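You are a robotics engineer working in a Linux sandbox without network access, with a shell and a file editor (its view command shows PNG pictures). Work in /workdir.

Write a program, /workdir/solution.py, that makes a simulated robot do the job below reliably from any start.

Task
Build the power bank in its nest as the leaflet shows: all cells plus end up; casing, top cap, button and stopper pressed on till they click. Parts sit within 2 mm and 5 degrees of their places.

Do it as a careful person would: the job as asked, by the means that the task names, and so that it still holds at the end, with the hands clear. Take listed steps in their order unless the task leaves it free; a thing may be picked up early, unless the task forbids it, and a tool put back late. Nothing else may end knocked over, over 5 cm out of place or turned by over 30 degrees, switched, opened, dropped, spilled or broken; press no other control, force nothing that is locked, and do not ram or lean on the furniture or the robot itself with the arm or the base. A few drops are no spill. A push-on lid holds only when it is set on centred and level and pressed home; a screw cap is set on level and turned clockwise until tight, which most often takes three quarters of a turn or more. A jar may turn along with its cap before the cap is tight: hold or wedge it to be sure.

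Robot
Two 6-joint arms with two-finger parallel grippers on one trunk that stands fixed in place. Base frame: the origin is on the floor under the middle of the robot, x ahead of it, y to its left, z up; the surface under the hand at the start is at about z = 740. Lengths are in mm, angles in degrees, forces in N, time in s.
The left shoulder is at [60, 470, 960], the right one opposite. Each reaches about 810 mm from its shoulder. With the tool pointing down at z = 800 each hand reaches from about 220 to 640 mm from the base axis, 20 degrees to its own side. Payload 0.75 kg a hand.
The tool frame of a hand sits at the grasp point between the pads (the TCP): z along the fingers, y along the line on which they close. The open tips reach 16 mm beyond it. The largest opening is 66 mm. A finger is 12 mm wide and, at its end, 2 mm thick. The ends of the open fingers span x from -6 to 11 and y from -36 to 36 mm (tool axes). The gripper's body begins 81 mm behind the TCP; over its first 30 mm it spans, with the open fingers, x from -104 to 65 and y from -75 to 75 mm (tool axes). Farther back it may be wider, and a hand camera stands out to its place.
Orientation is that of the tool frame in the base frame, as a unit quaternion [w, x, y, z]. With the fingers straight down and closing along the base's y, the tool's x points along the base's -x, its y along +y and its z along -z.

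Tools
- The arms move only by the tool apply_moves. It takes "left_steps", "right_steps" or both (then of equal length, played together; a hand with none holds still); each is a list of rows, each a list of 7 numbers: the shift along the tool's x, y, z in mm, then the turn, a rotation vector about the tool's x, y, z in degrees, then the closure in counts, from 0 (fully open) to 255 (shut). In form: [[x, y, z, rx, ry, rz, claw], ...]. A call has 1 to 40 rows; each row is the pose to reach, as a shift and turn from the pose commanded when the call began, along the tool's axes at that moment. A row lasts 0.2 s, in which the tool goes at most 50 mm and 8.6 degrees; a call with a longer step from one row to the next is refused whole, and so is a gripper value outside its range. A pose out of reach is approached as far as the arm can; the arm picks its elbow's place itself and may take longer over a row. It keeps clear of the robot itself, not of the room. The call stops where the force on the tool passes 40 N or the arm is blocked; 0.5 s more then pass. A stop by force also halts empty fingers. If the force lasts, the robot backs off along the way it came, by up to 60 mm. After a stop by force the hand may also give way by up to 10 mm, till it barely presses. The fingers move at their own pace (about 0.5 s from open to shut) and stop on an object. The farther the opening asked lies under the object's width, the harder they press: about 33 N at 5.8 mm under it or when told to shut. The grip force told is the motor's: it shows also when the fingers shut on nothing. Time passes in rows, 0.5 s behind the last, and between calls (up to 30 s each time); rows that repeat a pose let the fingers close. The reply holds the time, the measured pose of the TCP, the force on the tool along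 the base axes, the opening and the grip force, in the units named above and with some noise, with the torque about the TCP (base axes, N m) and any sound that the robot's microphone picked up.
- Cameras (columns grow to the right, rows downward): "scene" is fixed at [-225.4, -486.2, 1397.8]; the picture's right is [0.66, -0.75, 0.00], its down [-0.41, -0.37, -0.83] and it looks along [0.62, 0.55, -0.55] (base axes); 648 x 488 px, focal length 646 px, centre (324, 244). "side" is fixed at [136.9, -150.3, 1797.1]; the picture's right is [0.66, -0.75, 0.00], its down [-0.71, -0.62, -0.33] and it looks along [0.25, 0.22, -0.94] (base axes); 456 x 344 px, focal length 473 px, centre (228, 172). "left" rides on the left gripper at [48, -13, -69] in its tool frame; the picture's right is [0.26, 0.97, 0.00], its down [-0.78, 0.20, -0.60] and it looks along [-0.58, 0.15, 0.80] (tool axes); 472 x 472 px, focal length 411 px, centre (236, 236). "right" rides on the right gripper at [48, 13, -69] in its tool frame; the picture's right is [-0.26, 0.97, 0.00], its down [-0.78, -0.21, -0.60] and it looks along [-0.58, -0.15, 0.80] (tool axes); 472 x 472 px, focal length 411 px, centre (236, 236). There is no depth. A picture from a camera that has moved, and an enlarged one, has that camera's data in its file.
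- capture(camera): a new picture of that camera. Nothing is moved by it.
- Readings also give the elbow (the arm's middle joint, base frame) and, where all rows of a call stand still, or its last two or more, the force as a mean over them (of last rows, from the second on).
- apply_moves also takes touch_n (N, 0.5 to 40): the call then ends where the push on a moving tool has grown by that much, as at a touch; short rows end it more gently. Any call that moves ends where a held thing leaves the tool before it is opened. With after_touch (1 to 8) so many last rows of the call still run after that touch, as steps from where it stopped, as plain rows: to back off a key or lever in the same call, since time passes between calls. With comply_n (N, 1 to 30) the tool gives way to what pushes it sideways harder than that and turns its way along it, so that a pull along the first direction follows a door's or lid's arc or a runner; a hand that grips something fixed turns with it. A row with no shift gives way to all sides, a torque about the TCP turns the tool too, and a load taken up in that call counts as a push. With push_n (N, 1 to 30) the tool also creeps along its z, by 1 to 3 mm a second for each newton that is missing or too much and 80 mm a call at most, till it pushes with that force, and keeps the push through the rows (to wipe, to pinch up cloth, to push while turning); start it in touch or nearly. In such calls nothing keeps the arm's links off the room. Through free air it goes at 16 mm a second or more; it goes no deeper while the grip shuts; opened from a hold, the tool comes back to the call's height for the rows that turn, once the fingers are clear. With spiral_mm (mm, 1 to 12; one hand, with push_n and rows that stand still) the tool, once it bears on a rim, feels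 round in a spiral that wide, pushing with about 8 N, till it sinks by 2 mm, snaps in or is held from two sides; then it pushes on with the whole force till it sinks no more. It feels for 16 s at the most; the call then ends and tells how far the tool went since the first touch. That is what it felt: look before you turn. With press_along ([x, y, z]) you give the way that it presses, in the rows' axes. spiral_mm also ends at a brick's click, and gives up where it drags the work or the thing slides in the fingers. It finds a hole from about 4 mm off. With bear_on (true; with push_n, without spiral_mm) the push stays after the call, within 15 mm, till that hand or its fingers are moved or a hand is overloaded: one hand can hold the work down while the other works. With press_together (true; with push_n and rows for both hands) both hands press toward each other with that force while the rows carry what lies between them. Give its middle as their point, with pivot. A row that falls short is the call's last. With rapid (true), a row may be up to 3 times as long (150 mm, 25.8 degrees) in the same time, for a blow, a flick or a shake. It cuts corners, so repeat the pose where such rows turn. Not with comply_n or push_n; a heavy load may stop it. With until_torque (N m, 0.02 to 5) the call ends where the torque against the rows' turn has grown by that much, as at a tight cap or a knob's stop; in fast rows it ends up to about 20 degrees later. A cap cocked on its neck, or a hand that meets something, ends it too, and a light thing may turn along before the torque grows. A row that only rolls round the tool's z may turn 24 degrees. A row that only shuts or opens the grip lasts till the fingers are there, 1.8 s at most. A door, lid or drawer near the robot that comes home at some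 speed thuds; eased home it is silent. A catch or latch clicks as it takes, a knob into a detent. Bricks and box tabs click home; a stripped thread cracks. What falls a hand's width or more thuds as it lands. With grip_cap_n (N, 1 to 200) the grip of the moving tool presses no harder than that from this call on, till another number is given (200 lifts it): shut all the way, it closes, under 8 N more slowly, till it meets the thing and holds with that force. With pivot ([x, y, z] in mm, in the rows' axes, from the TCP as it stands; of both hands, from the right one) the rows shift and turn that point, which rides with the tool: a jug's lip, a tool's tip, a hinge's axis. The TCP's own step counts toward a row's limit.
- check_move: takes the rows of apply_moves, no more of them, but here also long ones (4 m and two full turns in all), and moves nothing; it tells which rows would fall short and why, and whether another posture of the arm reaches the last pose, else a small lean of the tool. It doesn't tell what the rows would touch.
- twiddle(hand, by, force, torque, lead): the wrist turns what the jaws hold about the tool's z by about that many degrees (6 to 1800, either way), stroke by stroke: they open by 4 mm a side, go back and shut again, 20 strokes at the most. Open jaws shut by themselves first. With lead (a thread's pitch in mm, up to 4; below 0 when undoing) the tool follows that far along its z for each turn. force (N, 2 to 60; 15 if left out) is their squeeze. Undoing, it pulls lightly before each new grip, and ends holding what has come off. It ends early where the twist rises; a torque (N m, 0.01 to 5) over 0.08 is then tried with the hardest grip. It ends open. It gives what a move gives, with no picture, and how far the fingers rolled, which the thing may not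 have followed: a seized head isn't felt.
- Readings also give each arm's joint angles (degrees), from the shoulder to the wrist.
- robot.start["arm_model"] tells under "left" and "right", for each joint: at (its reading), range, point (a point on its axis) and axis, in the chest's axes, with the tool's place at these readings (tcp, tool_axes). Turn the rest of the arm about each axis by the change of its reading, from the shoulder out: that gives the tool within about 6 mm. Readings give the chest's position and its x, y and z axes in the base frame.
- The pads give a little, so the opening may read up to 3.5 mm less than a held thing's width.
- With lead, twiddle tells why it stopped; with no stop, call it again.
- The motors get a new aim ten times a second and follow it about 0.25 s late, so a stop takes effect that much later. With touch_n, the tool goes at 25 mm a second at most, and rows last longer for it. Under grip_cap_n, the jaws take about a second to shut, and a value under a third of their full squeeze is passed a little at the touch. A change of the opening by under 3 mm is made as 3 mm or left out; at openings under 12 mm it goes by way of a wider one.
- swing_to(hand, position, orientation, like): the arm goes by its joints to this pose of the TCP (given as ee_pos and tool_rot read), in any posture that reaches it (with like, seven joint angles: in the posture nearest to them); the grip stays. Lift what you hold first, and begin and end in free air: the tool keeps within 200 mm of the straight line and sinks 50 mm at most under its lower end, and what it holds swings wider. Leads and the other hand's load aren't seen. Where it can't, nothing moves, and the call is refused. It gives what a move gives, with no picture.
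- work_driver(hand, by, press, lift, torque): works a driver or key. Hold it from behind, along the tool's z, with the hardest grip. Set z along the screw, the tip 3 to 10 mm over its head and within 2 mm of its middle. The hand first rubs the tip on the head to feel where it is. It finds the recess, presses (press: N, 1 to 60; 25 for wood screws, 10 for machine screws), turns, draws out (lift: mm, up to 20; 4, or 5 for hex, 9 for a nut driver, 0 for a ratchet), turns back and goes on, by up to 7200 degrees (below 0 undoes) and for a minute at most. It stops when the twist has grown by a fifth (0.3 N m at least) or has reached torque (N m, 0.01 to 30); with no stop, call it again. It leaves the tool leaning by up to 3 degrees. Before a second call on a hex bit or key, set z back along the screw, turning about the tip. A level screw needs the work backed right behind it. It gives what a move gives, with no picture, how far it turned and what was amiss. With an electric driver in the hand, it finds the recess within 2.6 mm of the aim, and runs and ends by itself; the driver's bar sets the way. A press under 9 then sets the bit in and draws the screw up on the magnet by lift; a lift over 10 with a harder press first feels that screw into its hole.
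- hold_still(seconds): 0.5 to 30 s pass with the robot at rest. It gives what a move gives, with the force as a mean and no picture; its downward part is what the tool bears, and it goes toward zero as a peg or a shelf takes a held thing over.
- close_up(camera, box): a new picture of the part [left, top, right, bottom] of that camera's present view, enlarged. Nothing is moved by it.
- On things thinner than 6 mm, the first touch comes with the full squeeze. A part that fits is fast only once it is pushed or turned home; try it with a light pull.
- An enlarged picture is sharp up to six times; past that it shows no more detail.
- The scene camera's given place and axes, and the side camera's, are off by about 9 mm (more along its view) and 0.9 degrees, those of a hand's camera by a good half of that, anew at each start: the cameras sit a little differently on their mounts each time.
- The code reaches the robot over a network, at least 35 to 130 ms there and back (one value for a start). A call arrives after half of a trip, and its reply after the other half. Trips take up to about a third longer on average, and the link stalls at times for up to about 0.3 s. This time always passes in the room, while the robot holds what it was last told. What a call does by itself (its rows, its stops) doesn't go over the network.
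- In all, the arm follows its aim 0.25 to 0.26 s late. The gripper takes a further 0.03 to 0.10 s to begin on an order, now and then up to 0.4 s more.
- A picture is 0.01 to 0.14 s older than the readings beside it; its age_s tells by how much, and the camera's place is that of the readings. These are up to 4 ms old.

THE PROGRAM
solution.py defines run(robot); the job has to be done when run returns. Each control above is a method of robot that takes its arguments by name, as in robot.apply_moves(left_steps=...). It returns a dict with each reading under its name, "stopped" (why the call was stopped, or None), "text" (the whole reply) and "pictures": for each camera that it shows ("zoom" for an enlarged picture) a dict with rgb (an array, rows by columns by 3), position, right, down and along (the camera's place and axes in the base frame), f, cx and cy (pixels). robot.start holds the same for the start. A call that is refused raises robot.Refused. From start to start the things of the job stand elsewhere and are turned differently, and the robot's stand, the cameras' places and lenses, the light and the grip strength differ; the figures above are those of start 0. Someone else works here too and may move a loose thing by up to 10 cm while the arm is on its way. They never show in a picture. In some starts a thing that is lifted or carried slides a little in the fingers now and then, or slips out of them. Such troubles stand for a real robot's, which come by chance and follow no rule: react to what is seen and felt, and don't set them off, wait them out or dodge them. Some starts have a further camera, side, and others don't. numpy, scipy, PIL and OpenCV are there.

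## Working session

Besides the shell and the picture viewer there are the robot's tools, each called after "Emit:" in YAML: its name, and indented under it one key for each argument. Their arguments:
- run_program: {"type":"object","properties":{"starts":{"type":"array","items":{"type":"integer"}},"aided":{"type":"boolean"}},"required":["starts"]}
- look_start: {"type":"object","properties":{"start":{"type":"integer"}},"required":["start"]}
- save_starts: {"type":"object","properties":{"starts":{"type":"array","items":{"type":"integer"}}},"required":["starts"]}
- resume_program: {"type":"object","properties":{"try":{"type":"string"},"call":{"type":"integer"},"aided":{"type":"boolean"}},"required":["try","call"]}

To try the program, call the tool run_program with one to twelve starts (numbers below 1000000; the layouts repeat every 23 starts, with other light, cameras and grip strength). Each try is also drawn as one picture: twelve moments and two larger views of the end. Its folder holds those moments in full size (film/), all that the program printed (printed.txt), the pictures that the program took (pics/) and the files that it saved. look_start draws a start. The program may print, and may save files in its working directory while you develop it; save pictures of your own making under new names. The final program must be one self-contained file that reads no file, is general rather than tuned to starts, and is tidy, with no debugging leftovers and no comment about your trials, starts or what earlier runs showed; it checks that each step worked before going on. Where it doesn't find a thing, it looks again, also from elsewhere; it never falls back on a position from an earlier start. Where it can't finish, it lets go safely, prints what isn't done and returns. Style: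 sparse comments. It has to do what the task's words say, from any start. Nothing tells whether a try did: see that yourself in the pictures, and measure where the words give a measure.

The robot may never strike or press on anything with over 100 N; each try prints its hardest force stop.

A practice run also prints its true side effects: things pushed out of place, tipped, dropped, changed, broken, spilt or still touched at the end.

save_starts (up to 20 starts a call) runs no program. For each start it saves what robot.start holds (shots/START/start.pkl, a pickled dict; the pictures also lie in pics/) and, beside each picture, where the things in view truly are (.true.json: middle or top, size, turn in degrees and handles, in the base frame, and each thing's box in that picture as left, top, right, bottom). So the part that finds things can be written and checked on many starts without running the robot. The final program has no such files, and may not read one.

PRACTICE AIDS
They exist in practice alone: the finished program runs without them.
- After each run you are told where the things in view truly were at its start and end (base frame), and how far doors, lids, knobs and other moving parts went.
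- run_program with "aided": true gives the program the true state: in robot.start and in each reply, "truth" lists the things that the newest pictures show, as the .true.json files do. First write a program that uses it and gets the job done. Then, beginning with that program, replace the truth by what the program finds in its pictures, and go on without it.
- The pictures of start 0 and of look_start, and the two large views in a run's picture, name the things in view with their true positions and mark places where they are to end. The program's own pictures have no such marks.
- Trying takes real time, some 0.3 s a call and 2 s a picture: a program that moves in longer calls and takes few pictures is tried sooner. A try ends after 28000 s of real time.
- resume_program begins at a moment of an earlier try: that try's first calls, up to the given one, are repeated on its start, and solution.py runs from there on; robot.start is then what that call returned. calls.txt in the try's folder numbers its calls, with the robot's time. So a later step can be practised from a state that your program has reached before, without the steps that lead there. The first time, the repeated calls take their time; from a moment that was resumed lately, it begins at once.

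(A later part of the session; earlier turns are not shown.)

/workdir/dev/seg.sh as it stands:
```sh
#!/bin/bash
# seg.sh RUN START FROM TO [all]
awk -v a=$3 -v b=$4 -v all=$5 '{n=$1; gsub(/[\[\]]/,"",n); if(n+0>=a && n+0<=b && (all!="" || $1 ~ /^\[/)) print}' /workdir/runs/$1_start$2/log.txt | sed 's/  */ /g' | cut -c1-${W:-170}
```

```bash
cd /workdir; W=230 dev/seg.sh 037 77 545 900 | grep -v "stack\|LOOK" | head -70; grep -h "left the tool" runs/0[2-3]*/log.txt | grep TROUBLE | wc -l; grep "slipped out" runs/0[2-3]*/log.txt | cut -c1-110
```

```text
[545] locate board s0.74 n241 moved [ 0.1 0. 0.3 0.2 -0.2 0.2] [458.7 -29.2 854.8] yaw -90.3 tilt 12.0 TRUE [459, -29, 854] yaw -90 tilt 12
[550] locate board s0.59 n740 moved [ 0. -0.1 -0.6 -0.5 -0.5 -0.1] [485.5 -27.5 837.6] yaw -90.1 tilt 11.8 TRUE [487, -27, 838] yaw -90 tilt 12
[551] DIP
[554] locate board s0.62 n740 moved [ 0. 0.1 -0.2 -0.1 -0. 0.1] [490.4 -26. 832.7] yaw -90.0 tilt 11.9 TRUE [491, -25, 833] yaw -90 tilt 12
[555] LOWERED board True [0.4 0.2]
[555] ENTERED board 3.15 [0.4 0.2] low 0.0
[560] SEEN board z [-0.1 0. 0.1 0.2] xy [[-0.3, 0.6], [-0.2, 0.1]] TRUE [489, -25, 829] yaw -90 tilt 0
[560] BUILT board 11 sim 790 real 1152 cpu 90 mem 344
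[560] PICK casing left cost 7.9 ASIDE [336. 50. 740.] at [-54.5 -7. 77.8] z [ 0. -0.69 -0.72] 15.1 15.1
[564] locate casing s0.58 n305 moved [ 0.7 -0.7 -0. -0.5 -0.6 -0.3] [632.8 294.8 758.5] yaw -14.4 tilt 88.8 TRUE [634, 295, 758] yaw -14 tilt 89
[569] GRIPPED 0.9 32.9 want 1.1
[571] locate casing s0.42 n71 moved [-0.1 -0. 0. 0.2 -0.4 0.1] [635.6 283.6 778.7] yaw -24.6 tilt 89.4 TRUE [638, 284, 780] yaw -25 tilt 89
[571] PUT casing
[572] TROUBLE Trouble('the arm was stopped: stopped in row 8 (left hand): the held thing left the tool; the commanded pose is now the measured one') in ['put_down', 'travel', 'follow', 'send']
[573] TROUBLE Lost('the casing has slipped out') in ['deliver']
[577] AUDIT 11 []
[596] STOCK 4 stopper [ 360 -161 752] 180; button [ 295 -189 746] 0; top cap [ 383 -282 751] 1; casing [618 250 759] 91
[598] EXAMINED casing [618.3 251.3 758.8] yaw 174.1 tilt 90.1 TRUE [620, 252, 758] yaw -6 tilt 90
[598] PICK casing left cost 11.9 ASIDE [468. 259. 760.] at [54.5 7. 5. ] z [0. 0.64 0.77] 15.1 15.1
[601] locate casing s0.61 n315 moved [ 0.1 0.2 -0.6 -1. -0.1 -0.5] [618.1 251.5 758.8] yaw 173.6 tilt 89.2 TRUE [620, 252, 758] yaw -6 tilt 90
[607] GRIPPED 0.9 33.0 want 1.1
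[609] locate casing s0.44 n81 moved [-0.9 1. -7.9 -5.3 1.4 1.2] [616.5 252. 776. ] yaw 174.0 tilt 83.7 TRUE [617, 250, 769] yaw -6 tilt 96
[609] PUT casing
[611] locate casing s0.43 n76 moved [ 0. -0. 0.2 -0.1 -0.3 -0.1] [337.9 51.6 778.1] yaw 120.1 tilt 90.4 TRUE [338, 52, 771] yaw -60 tilt 103
[616] PICK casing right cost 7.2 ASIDE [ 354. -424. 740.] at [-54.5 7. 78.6] z [ 0. 0.75 -0.66] 15.1 15.1
[620] locate casing s0.58 n317 moved [-5.1 -4.9 1.1 0.4 -0.3 0.7] [333.6 44. 754.9] yaw 120.7 tilt 90.4 TRUE [336, 44, 754] yaw -59 tilt 90
[620] PICK casing right cost 7.3 ASIDE [ 354. -424. 740.] at [-54.5 7. 78.6] z [ 0. 0.75 -0.66] 15.1 15.1
[623] locate casing s0.60 n374 moved [ 0.2 -0.3 -0.3 -0.1 -0.4 -0. ] [333.7 43.7 754.5] yaw 120.7 tilt 90.7 TRUE [336, 44, 754] yaw -59 tilt 90
[631] GRIPPED 0.6 32.9 want 1.1
[633] locate casing s0.54 n84 moved [ 1.5 1.3 0.1 -0.3 0. -0. ] [336.1 43.3 779.3] yaw 120.5 tilt 90.4 TRUE [339, 45, 779] yaw -59 tilt 90
[633] PUT casing
[634] TROUBLE Trouble('the arm was stopped: stopped in row 16 (right hand): the held thing left the tool; the commanded pose is now the measured one') in ['put_down', 'travel', 'follow', 'send']
[635] TROUBLE Lost('the casing has slipped out') in ['deliver']
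[639] AUDIT 11 []
[658] STOCK 4 button [ 295 -189 746] 0; stopper [ 360 -161 752] 180; top cap [ 383 -282 751] 1; casing [ 645 -208 772] 2
[660] EXAMINED casing [ 649.2 -207. 768.8] yaw -83.8 tilt 1.2 TRUE [148, -259, 14] yaw -147 tilt 90
[660] PICK casing right cost 5.4 ASIDE [ 474. -418. 740.] at [-54.5 7. 77. ] z [ 0. 0.64 -0.77] 15.1 15.1
[663] locate casing s0.27 n450 moved [ 11.6 7.6 11.8 3.7 -11. 0.6] [ 653. -202.1 779.6] yaw -82.9 tilt 12.8 TRUE [148, -259, 14] yaw -147 tilt 90
[663] PICK casing right cost 6.4 ASIDE [ 354. -424. 740.] at [54.5 -7. 77. ] z [ 0. -0.64 -0.77] 15.1 15.1
[666] locate casing s0.43 n207 moved [-19. 2.6 -9.1 -3.4 9.4 -0.5] [ 640.7 -197.1 771.5] yaw 96.4 tilt 2.9 TRUE [148, -259, 14] yaw -147 tilt 90
[666] PICK casing right cost 5.4 ASIDE [ 354. -424. 740.] at [-54.5 7. 77. ] z [ 0. 0.64 -0.77] 15.1 15.1
[669] locate casing s0.33 n455 moved [ 3.1 -1.9 -0.1 1.4 -11.5 0. ] [ 635.7 -200. 770.2] yaw -83.5 tilt 14.4 TRUE [148, -259, 14] yaw -147 tilt 90
[669] PICK casing right cost 6.4 ASIDE [ 354. -424. 740.] at [54.5 -7. 77. ] z [ 0. -0.64 -0.77] 15.1 15.1
[672] locate casing s0.13 n394 moved [-2.4 2.1 0.3 0.3 0.8 0.3] [ 633.9 -198.2 770.6] yaw 96.8 tilt 13.7 TRUE [148, -259, 14] yaw -147 tilt 90
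[672] TROUBLE Lost('the casing is not where it was') in ['pick', 'lose']
[676] AUDIT 11 []
[695] STOCK 4 button [ 295 -189 746] 0; stopper [ 360 -161 752] 180; top cap [ 383 -282 751] 1; casing [ 638 -173 775] 1
[697] EXAMINED casing [ 631.2 -172.7 775.4] yaw 95.7 tilt 179.6 TRUE [148, -259, 14] yaw -147 tilt 90
[697] PICK casing right cost 10.6 ASIDE [ 463. -458. 754.] at [-54.5 -7. 5. ] z [ 0. -0.64 0.77] 15.1 15.1
[700] locate casing s0.28 n445 moved [15. -7.1 -5.5 -1.1 5.3 0.2] [ 642.4 -180.6 770.1] yaw -84.1 tilt 174.7 TRUE [148, -259, 14] yaw -147 tilt 90
[700] PICK casing right cost 10.7 ASIDE [ 343. -464. 754.] at [-54.5 -7. 4.2] z [ 0. -0.69 0.72] 15.1 15.1
[703] locate casing s0.36 n383 moved [-3.5 -0.5 13.2 -1.3 3.8 -0.2] [ 636.2 -182. 783.7] yaw -84.3 tilt 170.7 TRUE [148, -259, 14] yaw -147 tilt 90
[703] PICK casing right cost 10.3 ASIDE [ 485. -458. 754.] at [-54.5 7. 5. ] z [0. 0.64 0.77] 15.1 15.1
[706] locate casing s0.27 n452 moved [ 0.9 0.2 0.3 -1. 1.4 0.1] [ 636.1 -182.6 784.2] yaw 95.9 tilt 169.0 TRUE [148, -259, 14] yaw -147 tilt 90
[719] TROUBLE Lost('the casing is not where it was') in ['pick', 'grasp', 'lose']
[723] AUDIT 11 []
[742] STOCK 4 button [ 295 -189 746] 0; stopper [ 360 -161 752] 180; top cap [ 383 -282 751] 1; casing [ 337 -280 781] 2
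[744] EXAMINED casing [ 331.1 -280.5 779.6] yaw -88.7 tilt 1.4 TRUE [148, -259, 14] yaw -147 tilt 90
[744] PICK casing right cost 2.7 last at [ 0. 0. 66.1] z [-0.42 0. -0.91] 42.4 42.4
[747] locate casing s0.16 n379 moved [ 0.6 1.7 -10.9 -5.8 0.8 -2.3] [ 332.4 -274.7 768.5] yaw 89.0 tilt 5.5 TRUE [148, -259, 14] yaw -147 tilt 90
[747] TROUBLE Lost('the casing is not where it was') in ['pick', 'lose']
[752] AUDIT 11 []
[771] STOCK 4 button [ 295 -189 746] 0; stopper [ 360 -161 752] 180; top cap [ 383 -282 751] 1; casing [ 639 -181 774] 1
[773] EXAMINED casing [ 635.8 -180.7 772.8] yaw -83.4 tilt 2.3 TRUE [148, -259, 14] yaw -147 tilt 90
[773] PICK casing right cost 5.4 ASIDE [ 474. -418. 740.] at [-54.5 7. 77. ] z [ 0. 0.64 -0.77] 15.1 15.1
[777] locate casing s0.42 n374 moved [ 15.1 2.8 -14.6 -1.4 5.8 -0.9] [ 655.1 -177. 757.9] yaw -84.3 tilt 8.1 TRUE [148, -259, 14] yaw -147 tilt 90
[777] TROUBLE Lost('the casing is not where it was') in ['choose', 'lose']
[783] AUDIT 11 []
[802] STOCK 4 button [ 295 -189 746] 0; top cap [ 383 -282 751] 1; stopper [ 360 -161 752] 180; casing [ 638 -175 774] 2
[804] EXAMINED casing [ 639.4 -175.8 771.7] yaw -83.0 tilt 1.3 TRUE [148, -259, 14] yaw -147 tilt 90
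19
runs/029_start13/log.txt:[359] TROUBLE Lost('the red plate has slipped out') in ['deliver']
runs/029_start13/log.txt:[394] TROUBLE Lost('the red plate has slipped out') in ['deliver']
runs/029_start22/log.txt:[422] TROUBLE Lost('the board has slipped out') in ['deliver']
runs/032_start40/log.txt:[785] TROUBLE Lost('the board has slipped out') in ['deliver']
runs/034_start11/log.txt:[712] TROUBLE Lost('the casing has slipped out') in ['deliver']
runs/034_start30/log.txt:[365] TROUBLE Lost('the cell has slipped out') in ['deliver']
runs/034_start30/log.txt:[585] TROUBLE Lost('the casing has slipped out') in ['deliver']
runs/035_start35/log.txt:[381] TROUBLE Lost('the orange holder has slipped out') in ['deliver']
runs/035_start42/log.txt:[711] TROUBLE Lost('the top cap has slipped out') in ['deliver']
runs/035_start63/log.txt:[733] TROUBLE Lost('the red plate has slipped out') in ['deliver']
runs/035_start66/log.txt:[176] TROUBLE Lost('the green plate has slipped out') in ['deliver']
runs/037_start77/log.txt:[573] TROUBLE Lost('the casing has slipped out') in ['deliver']
runs/037_start77/log.txt:[635] TROUBLE Lost('the casing has slipped out') in ['deliver']
runs/037_start84/log.txt:[538] TROUBLE Lost('the casing has slipped out') in ['deliver']
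runs/037_start86/log.txt:[832] TROUBLE Lost('the red plate has slipped out') in ['deliver']
runs/037_start87/log.txt:[435] TROUBLE Lost('the orange holder has slipped out') in ['deliver']
```

```bash
cd /workdir; grep -n "BUILT top cap" runs/037_start84/log.txt; awk '/BUILT button/{f=1} f' runs/037_start84/log.txt | cut -c1-190 | head -120
```

```text
843:[716] BUILT top cap 13 sim 1093 real 1604 cpu 118 mem 396
[762] BUILT button 14 sim 1161 real 1699 cpu 121 mem 396
[762] PICK stopper left cost 2.5 last at [-0.3  0.   6.6] z [-0.13  0.   -0.99] 24.1 24.1
   763 t1166 l n25 [344.4, 78.8, 827.2] F [1.5, -1.6, 2.2] w 65.9 0.1 
   764 t1167 l n0 [344.5, 78.9, 827.0] F [0.0, -0.1, -0.2] w 65.9 0.1 
[765] locate stopper s0.80 n105 moved [ 0.3  0.8 -0.9 -0.6  0.1 -0.2] [368.8 114.2 740.3] yaw -50.7 tilt 0.6 TRUE [366, 113, 746] yaw -51 tilt 180
   766 t1169 l n6 [372.7, 106.4, 779.6] F [1.7, -2.1, 1.5] w 65.9 0.0 
   768 t1171 l n1 [372.7, 106.5, 779.3] F [2.3, -0.9, 1.2] w 24.5 0.0 
   769 t1172 l n5 [371.9, 107.7, 756.5] F [0.9, -2.6, 1.7] w 24.5 0.1 
   770 t1174 l n1 [371.9, 107.7, 756.2] F [-1.4, 0.9, 0.1] w 8.4 32.9 {'grip_cap_n': 200}
[770] GRIPPED 8.4 32.9 want 10.1
   771 t1176 l n5 [372.5, 107.7, 784.3] F [-1.3, 0.5, -3.1] w 8.4 32.8 
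[772] locate stopper s0.67 n83 moved [ 0.2 -0.3 -0.5 -0.6 -0.5 -0. ] [369.6 113.4 767.7] yaw -50.8 tilt 1.1 TRUE [367, 112, 774] yaw -51 tilt 180
   773 t1181 l n23 [459.2, 209.8, 889.3] F [4.7, -2.8, -1.9] w 8.4 32.7 
   774 t1182 l n0 [459.5, 209.7, 889.3] F [0.3, 0.3, -1.6] w 8.4 32.6 
[775] locate stopper s0.58 n82 moved [-0.   0.  -0.2 -0.2 -0.1  0.1] [461.7 205.4 874.2] yaw 90.3 tilt 0.7 TRUE [459, 204, 881] yaw 90 tilt 178
[775] stack 1 s0.80 n30 guide [0.1 0.4 0. ] [ 0.   0.  -0.2] l [-0.4 -0.4 -0.  -0.   0.   0. ]
[775] LOOK stopper h [32.8] off [[-0.7, -0.7], [-30.4, -30.4]]
   776 t1184 l n4 [489.8, 210.2, 887.3] F [-7.3, 3.5, -0.1] w 8.4 32.9 
   777 t1185 l n4 [490.5, 209.0, 874.9] F [-2.2, 1.7, 0.7] w 8.4 33.0 
   778 t1194 r n40 [343.7, 132.4, 951.8] F [-1.8, -6.6, 0.6] w 65.6 0.0 
[780] locate stopper s0.44 n183 moved [ 0.  -0.2  0.1 -0.3 -0.1 -0.1] [492.  204.7 857.6] yaw 89.6 tilt 0.4 TRUE [489, 203, 864] yaw 89 tilt 179
[780] stack 2 s0.88 n233 guide [0.2 0.3 0.1] [ 0.1  0.5 -0.2] l [-0.3 -0.3  0.2 -0.   0.  -0. ] r [ 0.   0.  -0.3 -0.1 -0.2  0. ]
[780] LOOK stopper h [16.3] off [[-0.1, -0.1], [-0.4, -0.4]]
   781 t1196 l n3 [492.1, 207.4, 865.7] F [-4.9, 3.1, 0.5] w 8.7 33.0 
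   782 t1197 l n1 [490.3, 208.0, 862.8] F [0.4, -0.9, 2.1] w 8.8 33.5 
   783 t1198 l n1 [490.0, 207.8, 862.6] F [-1.3, 0.2, -1.2] w 8.8 33.2 
   784 t1199 l n1 [490.4, 208.2, 862.8] F [1.6, -0.7, 0.1] w 8.8 33.1 
[784] DIP
   785 t1200 l n3 [489.5, 208.8, 857.1] F [-8.0, 3.6, -0.4] w 8.8 32.9 
[787] locate stopper s0.46 n171 moved [-0.  -0.1  0.2 -0.6  0.  -0.4] [491.7 204.7 842.5] yaw 90.0 tilt 1.8 TRUE [489, 203, 848] yaw 90 tilt 178
[787] stack 2 s0.85 n203 guide [ 0.2 -0.1  0. ] [0.  0.5 0.1] l [-0.2 -0.5  0.1 -0.   0.   0. ] r [ 0.   0.  -0.3 -0.  -0.2 -0. ]
[787] LOOK stopper h [0.9] off [[-0.1, -0.1], [-0.7, -0.7]]
[787] DIP
   788 t1202 l n2 [489.8, 208.6, 857.2] F [0.0, -1.0, 2.1] w 8.8 33.7 
[788] LOWERED stopper True [1.]
[788] ENTERED stopper 5.2 [1.] low 0.0
   789 t1203 l n1 [490.0, 208.5, 857.1] F [-3.6, 1.4, -1.1] w 8.8 32.7 
   790 t1204 l n1 [490.2, 208.4, 857.3] F [-2.9, 1.2, -1.6] w 24.8 0.1 
   791 t1206 l n6 [492.3, 213.2, 896.9] F [-1.7, 0.3, -3.7] w 24.8 0.1 
[793] stack 2 s0.72 n274 guide [ 0.   0.1 -0. ] [ 0.   0.5 -0. ] l [-0.7 -0.4  0.2 -0.  -0.  -0. ] r [ 0.1  0.  -0.3 -0.1 -0.2 -0. ]
[793] SEEN stopper z [0.1] xy [[0.1, -0.1], [0.1, -0.1]] TRUE [490, 202, 847] yaw 90 tilt 180
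   794 t1215 r n39 [244.3, -433.9, 991.2] F [5.2, 1.5, 0.9] w 65.6 0.1 
   795 t1216 l n4 [491.1, 205.1, 881.4] F [-7.0, 5.1, 0.5] w 65.9 0.1 
   796 t1217 l n0 [491.0, 204.9, 881.6] F [2.7, -1.7, -0.2] w 65.9 0.0 
[797] stack 1 s0.64 n96 guide [ 0.   0.1 -0. ] [ 0.   0.5 -0.1] l [-0.5 -0.4  0.3 -0.1  0.  -0. ]
   798 t1219 l n1 [491.1, 204.9, 881.8] F [-0.6, 0.5, -1.3] w 0.0 25.3 {'grip_cap_n': 200}
   799 t1220 l n4 [492.1, 205.9, 869.7] F [1.4, -1.2, 2.5] w 0.0 26.3 
   800 t1221 l n1 [491.7, 206.1, 868.8] F [4.1, -2.6, 1.4] w 0.0 25.8 
[800] DIP
   801 t1222 l n2 [492.3, 206.1, 868.7] F [-6.1, 3.6, 3.8] w 0.0 26.0 
   802 t1224 l n4 [492.6, 206.1, 868.5] F [5.5, -3.0, 13.1] w 0.0 25.4 
   803 t1225 l n4 [492.4, 206.2, 868.3] F [2.8, -1.9, 17.7] w 0.0 25.5 
   804 t1227 l n4 [492.1, 206.3, 868.2] F [1.4, 0.2, 24.6] w 0.0 25.4 
   805 t1228 l n4 [491.9, 206.5, 868.2] F [1.1, -0.8, 28.3] w 0.0 25.9 
   806 t1230 l n4 [491.7, 206.8, 868.2] F [6.1, -4.0, 34.7] w 0.0 25.6 
   807 t1231 l n4 [491.6, 206.7, 868.6] F [3.2, -3.0, 8.8] w 0.0 25.8 
[807] PRESSED stopper False
   808 t1233 l n6 [492.2, 206.7, 906.6] F [-0.7, 0.0, -3.7] w 0.0 26.3 
   809 t1234 l n3 [490.6, 206.7, 879.6] F [1.5, -0.6, 2.5] w 65.9 0.1 
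   810 t1235 l n0 [490.4, 206.9, 879.4] F [-0.9, 0.9, -1.4] w 65.9 0.0 
[811] stack 1 s0.65 n90 guide [-0.   0.1 -0. ] [ 0.   0.5 -0.1] l [-0.4 -0.4  0.2 -0.1  0.  -0. ]
   812 t1236 l n1 [490.6, 206.8, 879.7] F [-0.7, -1.1, 0.6] w 0.0 25.9 {'grip_cap_n': 200}
   813 t1238 l n4 [492.5, 205.8, 868.8] F [2.6, -0.5, 7.9] w 0.0 25.4 
   814 t1238 l n1 [491.3, 205.6, 867.6] F [2.4, -1.1, -0.7] w 0.0 25.3 
[814] DIP
   815 t1239 l n2 [491.6, 205.3, 867.2] F [0.8, -0.4, 2.4] w 0.0 25.8 
   816 t1241 l n4 [490.9, 205.6, 864.2] F [-0.3, 0.0, 3.2] w 0.0 25.6 
   817 t1242 l n4 [491.3, 205.8, 863.8] F [5.6, -3.0, 18.9] w 0.0 26.4 
   818 t1244 l n4 [491.3, 205.8, 863.6] F [6.3, -3.8, 26.1] w 0.0 25.0 
   819 t1245 l n4 [490.9, 206.0, 863.6] F [0.8, 0.1, 27.9] w 0.0 25.5 
   820 t1247 l n4 [490.9, 206.2, 863.4] F [6.3, -3.6, 35.7] w 0.0 25.5 
   821 t1248 l n4 [491.0, 206.1, 863.9] F [-0.2, 0.4, 8.7] w 0.0 25.7 
[821] PRESSED stopper False
   822 t1250 l n6 [490.8, 206.7, 902.4] F [-0.5, 1.4, -4.1] w 0.0 25.9 
   823 t1251 l n3 [492.4, 205.4, 882.1] F [2.2, -1.9, 3.2] w 66.0 0.0 
   824 t1252 l n0 [492.1, 205.5, 881.8] F [1.2, -1.0, -0.1] w 66.0 0.2 
[825] stack 1 s0.76 n95 guide [-0.1  0.  -0. ] [-0.   0.5 -0.2] l [-0.3 -0.3  0.3 -0.1  0.  -0.1]
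   826 t1254 l n1 [492.1, 205.5, 881.9] F [1.8, -2.0, -0.8] w 0.0 24.3 {'grip_cap_n': 200}
   827 t1255 l n4 [491.8, 204.8, 868.2] F [2.0, -1.5, 2.0] w 0.0 25.0 
   828 t1256 l n1 [491.7, 205.0, 867.8] F [-4.2, 2.4, -0.9] w 0.0 25.0 
[828] DIP
   829 t1257 l n2 [491.4, 205.3, 865.6] F [-2.3, 1.2, 1.5] w 0.0 24.9 
[829] DIP
   830 t1258 l n2 [490.7, 205.6, 864.4] F [0.1, 0.1, 3.3] w 0.0 24.5 
[830] DIP
   831 t1259 l n2 [491.0, 205.4, 864.3] F [1.7, 0.2, 5.2] w 0.0 24.7 
   832 t1260 l n4 [491.0, 205.4, 863.9] F [6.7, -3.6, 12.1] w 0.0 24.8 
   833 t1262 l n4 [491.1, 205.3, 863.6] F [3.7, -1.9, 15.7] w 0.0 25.1 
   834 t1263 l n4 [490.8, 205.5, 863.4] F [7.8, -4.8, 25.3] w 0.0 24.9 
   835 t1265 l n4 [490.3, 205.8, 863.5] F [2.7, -1.0, 26.6] w 0.0 25.2 
   836 t1266 l n4 [490.1, 206.1, 863.4] F [7.0, -4.0, 35.0] w 0.0 24.5 
   837 t1268 l n4 [489.8, 206.0, 863.9] F [5.7, -2.3, 9.7] w 0.0 24.9 
[837] PRESSED stopper False
   838 t1269 l n5 [489.1, 206.0, 903.6] F [-0.6, 0.1, -2.8] w 0.0 24.8 
[838] BUILT stopper 15 sim 1269 real 1876 cpu 125 mem 396
   839 t1273 l n14 [250.4, 437.5, 988.6] F [4.5, -0.8, 0.9] w 66.0 0.0 
[839] END 15 sim 1273 real 1879
```

```bash
cd /workdir; grep -n "EXAMINED\|TROUBLE\|STOCK" runs/037_start84/log.txt | cut -c1-900; for s in 72 85 86 89 87; do echo == $s; grep "EXAMINED \(stopper\|button\)\|TROUBLE.*\(stopper\|button\)" runs/037_start$s/log.txt | cut -c1-200; done; cat dev/v.py | head -60; cat dev/st.py; cat dev/lib.py
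```

```text
24:[45] STOCK 15 green plate [390 413 754] 1; red plate [513 -43 751] 4; black holder [556 376 752] 1; bottom cap [580 154 745] 2; cell [ 372 -122  782] 0; orange holder [342 195 748] 0; casing [581 485 762] 94; top cap [397 -44 751] 1; cell [ 576 -206  774] 0; cell [474  35 779] 0; button [ 339 -224  748] 52; stopper [369 114 747] 178; cell [ 546 -104  780] 1; board [456 -43 759] 2; cell [410  99 749] 90
26:[47] EXAMINED casing [580.8 484.5 761.2] yaw 108.1 tilt 87.6 TRUE [579, 484, 760] yaw -72 tilt 88
29:[51] EXAMINED button [ 337.1 -223.7  746. ] yaw -8.2 tilt 0.0 TRUE [332, -225, 746] yaw -36 tilt 0
33:[56] EXAMINED stopper [368.5 113.4 741.2] yaw 129.5 tilt 0.0 TRUE [366, 113, 746] yaw -51 tilt 180
42:[64] EXAMINED cell [409.9  98.5 748.9] yaw -5.5 tilt 90.0 TRUE [410, 170, 749] yaw -5 tilt 90
432:[365] TROUBLE Lost('the cell is not where it was') in ['pick', 'lose']
444:[389] STOCK 8 red plate [513 -43 751] 4; board [456 -43 758] 0; orange holder [342 195 748] 0; stopper [368 113 741] 0; casing [581 485 761] 88; button [ 337 -224  746] 0; top cap [397 -44 751] 1; cell [410 169 754] 87
450:[394] EXAMINED cell [413.  173.9 751.7] yaw 174.8 tilt 86.7 TRUE [410, 170, 749] yaw -5 tilt 90
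635:[537] TROUBLE Trouble('the arm was stopped: stopped in row 5 (left hand): the held thing left the tool; the commanded pose is now the measured one') in ['put_down', 'travel', 'follow', 'send']
637:[538] TROUBLE Lost('the casing has slipped out') in ['deliver']
648:[561] STOCK 4 button [ 337 -224  746] 0; casing [593 498 760] 93; stopper [368 113 741] 0; top cap [397 -44 751] 1
650:[563] EXAMINED casing [592.5 498.3 759.4] yaw 110.4 tilt 89.0 TRUE [591, 496, 759] yaw -69 tilt 88
== 72
[46] EXAMINED stopper [ 305.4 -291.9  746. ] yaw 78.2 tilt 0.0 TRUE [313, -289, 746] yaw 78 tilt 0
[52] EXAMINED button [ 440.3 -219.9  752.5] yaw 3.5 tilt 0.0 TRUE [448, -216, 752] yaw -30 tilt 0
[721] TROUBLE Lost('the stopper is not where it was') in ['examine', 'examine_small', 'lose']
[749] EXAMINED stopper [362.4 100.8 745.7] yaw 90.5 tilt 90.5 TRUE [366, 105, 745] yaw -89 tilt 90
[771] EXAMINED stopper [355.  277.  751.3] yaw 120.1 tilt 88.3 TRUE [358, 281, 751] yaw -60 tilt 90
== 85
[50] EXAMINED button [511.6 -28.9 751.6] yaw 0.1 tilt 0.0 TRUE [513, -29, 752] yaw -111 tilt 0
[55] EXAMINED stopper [291.7   2.6 745.9] yaw -179.4 tilt 0.0 TRUE [293, -4, 745] yaw 1 tilt 60
[84] EXAMINED button [ 359.4 -172.8  751.2] yaw 0.9 tilt 0.0 TRUE [361, -173, 752] yaw 56 tilt 0
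[737] TROUBLE Lost('the stopper is not where it was') in ['pick', 'lose']
[765] EXAMINED stopper [287.8 -61.3 745.6] yaw 6.8 tilt 88.8 TRUE [290, -61, 745] yaw 7 tilt 90
== 86
[50] EXAMINED button [433.1  40.8 741.3] yaw 1.1 tilt 0.0 TRUE [435, 43, 746] yaw -43 tilt 180
[54] TROUBLE Lost('the stopper is not where it was') in ['examine', 'examine_small', 'lose']
[77] EXAMINED stopper [ 297.2 -185.7  748.3] yaw 135.8 tilt 13.3 TRUE [300, -186, 748] yaw -8 tilt 59
== 89
[49] EXAMINED button [ 559.6 -362.6  751.6] yaw -0.9 tilt 0.0 TRUE [558, -362, 752] yaw 8 tilt 0
[55] EXAMINED stopper [370.7 -99.8 745.7] yaw 33.6 tilt 0.0 TRUE [369, -99, 746] yaw -146 tilt 0
[814] TROUBLE Lost('the stopper is not where it was') in ['pick', 'grasp', 'lose']
[843] EXAMINED stopper [365.6 -31.9 745.3] yaw -114.2 tilt 88.2 TRUE [363, -32, 745] yaw -113 tilt 90
== 87
[48] EXAMINED stopper [ 354.5 -124.4  752. ] yaw 21.5 tilt 0.0 TRUE [356, -126, 752] yaw 22 tilt 0
[53] EXAMINED button [550.6 -57.8 745.6] yaw -0.1 tilt 0.0 TRUE [551, -60, 746] yaw 120 tilt 0
[60] TROUBLE Lost('the button is not where it was') in ['pick', 'lose']
[84] TROUBLE Lost('the button is not where it was') in ['examine', 'examine_small', 'lose']
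[108] EXAMINED button [ 612.4 -116.1  745.7] yaw -132.2 tilt 90.7 TRUE [610, -114, 747] yaw 48 tilt 90
[119] TROUBLE Lost('the button is not where it was') in ['pick', 'grasp', 'lose']
[143] EXAMINED button [ 619.7 -117.   744.2] yaw -82.5 tilt 42.2 TRUE [619, -116, 747] yaw 174 tilt 90
import sys; sys.path.insert(0,'/workdir/dev')
from lib import *
run=sys.argv[1]; kinds=sys.argv[2].split(','); calls=[int(c) for c in sys.argv[3].split(',')]; size=int(sys.argv[4]) if len(sys.argv)>4 else 480
ims=[]
for c in calls:
    v=rec(run,c); B=[(SHAPES[k],v.near(k)) for k in kinds]
    O=[(SHAPES[k],T) for k,T in v.all if k not in('leaflet','box','narrow mat','riser') and all(T is not b[1] for b in B) and norm(T[:3,3]-B[0][1][:3,3])<130]+v.fingers()
    ims.append(label(overlay(v,B,O,size=size,pad=25),'%d %s'%(c,v.d['arm'])))
sheet(ims,int(sys.argv[5]) if len(sys.argv)>5 else 2)
exec(open('/workdir/dev/lib.py').read())
import gzip
class _G(dict):
    pass
def restore(path):
    class U(pickle.Unpickler):
        def persistent_load(s,p): return {'c':lambda:globals()[p[1]],'r':lambda:None,'m':lambda:SHAPES[p[1]],'s':lambda:STEPS[p[1]],'z':lambda:None}[p[0]]()
    return U(gzip.open(path)).load()
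import glob,pickle,time,sys,os,json
for _f in sorted(glob.glob('/workdir/src/*.py')): exec(compile(open(_f).read(),_f,'exec'))
np.set_printoptions(precision=2,suppress=True,linewidth=200)
def load(n): return pickle.load(open('/workdir/tmp/'+n+'.pkl','rb'))
def overlay(view,bodies,others=(),sc=2,g=0.6,crop=True,pad=15,size=None):
    X,u,n,st,_=visible_edges(view,list(bodies),list(others),1500)
    im=np.ascontiguousarray(view.rgb[...,::-1]); im=(255*(im/255.)**g).astype(np.uint8)
    lo=np.zeros(2,int)
    if crop and len(u):
        lo=np.maximum(u.min(0)-pad,0).astype(int); hi=np.minimum(u.max(0)+pad,view.size).astype(int); im=im[lo[1]:hi[1],lo[0]:hi[0]]
    if size: sc=size/max(im.shape[:2])
    im=cv2.resize(im,None,fx=sc,fy=sc,interpolation=cv2.INTER_CUBIC)
    if len(u):
        o,s=edge_candidates(view,u,n,st,3); ok=(s*np.exp(-.5*(o/.8)**2)).max(1)>.3
        for p,k in zip((u-lo)*sc,ok):
            x,y=int(p[0]),int(p[1]); im[max(y-1,0):y+1,max(x-1,0):x+1]=(0,255,0) if k else (0,0,255)
    return im
def label(im,t): cv2.putText(im,t,(3,12),0,.45,(0,255,255),1); return im
def sheet(ims,cols,out='/workdir/tmp/m1.png'):
    rows=[]
    for i in range(0,len(ims),cols):
        r=ims[i:i+cols]; h=max(a.shape[0] for a in r)
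        rows.append(np.hstack([np.pad(a,((0,h-a.shape[0]+2),(0,2),(0,0))) for a in r]))
    w=max(a.shape[1] for a in rows)
    cv2.imwrite(out,np.vstack([np.pad(a,((0,0),(0,w-a.shape[1]),(0,0))) for a in rows]))
def rectify(view,T,z,xr,yr,s,grid=5,g=0.6):
    u=(np.arange(xr[0]*s,xr[1]*s)+.5)/s; v=(np.arange(yr[1]*s,yr[0]*s,-1)-.5)/s
    X=apply(T,np.stack(np.broadcast_arrays(u[None],v[:,None],z),-1))
    q=(view.project(X)-.5).astype(np.float32)
    im=cv2.remap(np.ascontiguousarray(view.rgb[...,::-1]),q[...,0],q[...,1],cv2.INTER_CUBIC); im=(255*(im/255.)**g).astype(np.uint8); o=im.copy()
    for a in range(int(np.ceil(xr[0]/grid))*grid,int(xr[1]),grid):
        x=int((a-xr[0])*s); cv2.line(o,(x,0),(x,9999),(0,0,255),1); [cv2.putText(k,str(a),(x+1,10),0,.35,(255,0,0),1) for k in(im,o)]
    for a in range(int(np.ceil(yr[0]/grid))*grid,int(yr[1]),grid):
        x=int((yr[1]-a)*s); cv2.line(o,(0,x),(9999,x),(0,0,255),1); [cv2.putText(k,str(a),(0,x-1),0,.35,(255,0,0),1) for k in(im,o)]
    return cv2.addWeighted(im,.75,o,.25,0)
I4=np.eye(4)
def survey(s):
    f=glob.glob('/workdir/runs/01[678]_start%d/survey.pkl'%s)[0]
    st,P,L=pickle.load(open(f,'rb'))
    for p in P: p['pic']['rgb']=cv2.imdecode(p['pic']['rgb'],1)
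    return st,P
def shots_of(s):
    st,P=survey(s); A=[Arm(n,st) for n in('left','right')]; S=[]
    for p in P:
        k=int(p['arm']=='right'); A[k].q=p['q'][k]; A[k].width=p['w']; S.append(Shot(p['pic'],A[k])); S[-1].tag=p['tag']
    T={}
    for p in P:
        for t in p['truth']: T[(t['name'],tuple(t['centre']))]=t
    return A,S,list(T.values())
KIND={'bottom cap':'bottom cap','green contact plate':'green plate','black cell holder':'black holder','round cell':'cell','orange cell holder':'orange holder','red contact plate':'red plate','control board':'board','outer casing':'casing','top cap':'top cap','power button':'button','dust stopper':'stopper'}
def calibrated(s,verbose=False):
    A,S,T=shots_of(s)
    F=[(sh,sight_nest(sh)) for sh in S[:12]]; F=[x for x in F if x[1]]
    nest=Thing('nest',levelled(max(F,key=lambda x:x[1].score)[1].T,750))
    G=[Sighting(sh,nest,f) for sh,f in F]; anch={nest:(nest.T,spread((100,100,.2),(.05,.05,20)))}
    calibrate(A,G,anch); sc=[]
    for sh in S[12:]:
        sh.place(); f=sight_nest(sh,nest); sc.append(f.score if f else 0)
        if f: G.append(Sighting(sh,nest,f)); calibrate(A,G,anch)
    for sh in S: sh.place()
    if verbose: print(s,'nest',nest.T[:2,3],'sc',np.array(sc),'misfit',np.array([g.misfit for g in G]).round(0))
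    return A,S,T,nest,G,anch
def cached(s):
    f='/workdir/tmp/cal%d.pkl'%s
    A,S,T=shots_of(s)
    if not os.path.exists(f):
        A2,_,_,nest,G,anch=calibrated(s); pickle.dump(([(a.error,a.doubt) for a in A2],nest.T,nest.cov),open(f,'wb'))
    E,NT,NC=pickle.load(open(f,'rb'))
    for a,e in zip(A,E): a.error,a.doubt=e
    for sh in S: sh.place()
    return A,S,T,Thing('nest',NT,NC)
def layout(s):
    A,S,T,nest=cached(s)
    D=[Thing(k,X) for k,X in pickle.load(open('/workdir/tmp/det%d.pkl'%s,'rb'))]
    F=[d for d in D if d.kind not in KINDS]; L=[d for d in D if d.kind in KINDS]
    for p in L:
        t=min([t for t in T if KIND.get(t['name'])==p.kind],key=lambda t:norm(p.middle()-t['centre']))
        if p.kind in('button','stopper'): p.T=resting(p.mesh,about(2,t['yaw'])@about(0,t['tilt']),*p.middle()[:2],t['foot_top_z'][0])
        if p.kind=='casing':
            p.T=max((p.T@centred(p.mesh)@pose(R=R)@inv(centred(p.mesh)) for R in KINDS['casing'].twins),key=lambda X:-X[2,1]+X[2,2]+about(2,t['yaw'])[:,0]@X[:3,0])
        if p.kind in('green plate','red plate','board'): p.T=levelled(p.T,753); F.append(Thing('riser',p.T))
    return A,S,T,nest,F,L
def rec(run,call):
    d=pickle.load(open(glob.glob('/workdir/runs/%s/shots/%04d.pkl'%(run,call))[0],'rb'))
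    v=Shot.__new__(Shot); v.rgb=cv2.imdecode(d['rgb'],1); v.f,v.centre,v.T=d['f'],d['centre'],d['T']; v.size=np.array(v.rgb.shape[1::-1])
    F=[(m,T) for a in d['fingers'] for m,T in zip(FINGERS.values(),a)]; v.fingers=lambda:F; v.d=d; v.masks={}; v.balance=np.ones(3,np.float32)
    v.all=[(k,T) for k,T in d['things']+d['load']]
    v.near=lambda kind,X=None:min((T for k,T in v.all if k==kind),key=lambda T:norm(T[:3,3]-(X if X is not None else [T2 for k2,T2 in v.all if k2=='nest'][0][:3,3])))
    v.others=lambda T0:[(SHAPES[k],T) for k,T in v.all if T is not T0 and k not in('leaflet','box','narrow mat','riser') and norm(T[:3,3]-T0[:3,3])<130]
    return v
def wire(view,bodies,others,box,sc,g=.55):
    """magnified crop with thin model edges"""
    X,u,n,st,_=visible_edges(view,list(bodies),list(others),6000)
    x0,y0,x1,y1=map(int,box); im=np.ascontiguousarray(view.rgb[max(y0,0):y1,max(x0,0):x1,::-1]); im=cv2.resize((255*(im/255.)**g).astype(np.uint8),None,fx=sc,fy=sc,interpolation=cv2.INTER_CUBIC)
    for p in (u-(max(x0,0),max(y0,0)))*sc: cv2.circle(im,(int(p[0]),int(p[1])),1,(0,0,255),-1)
    return im
```

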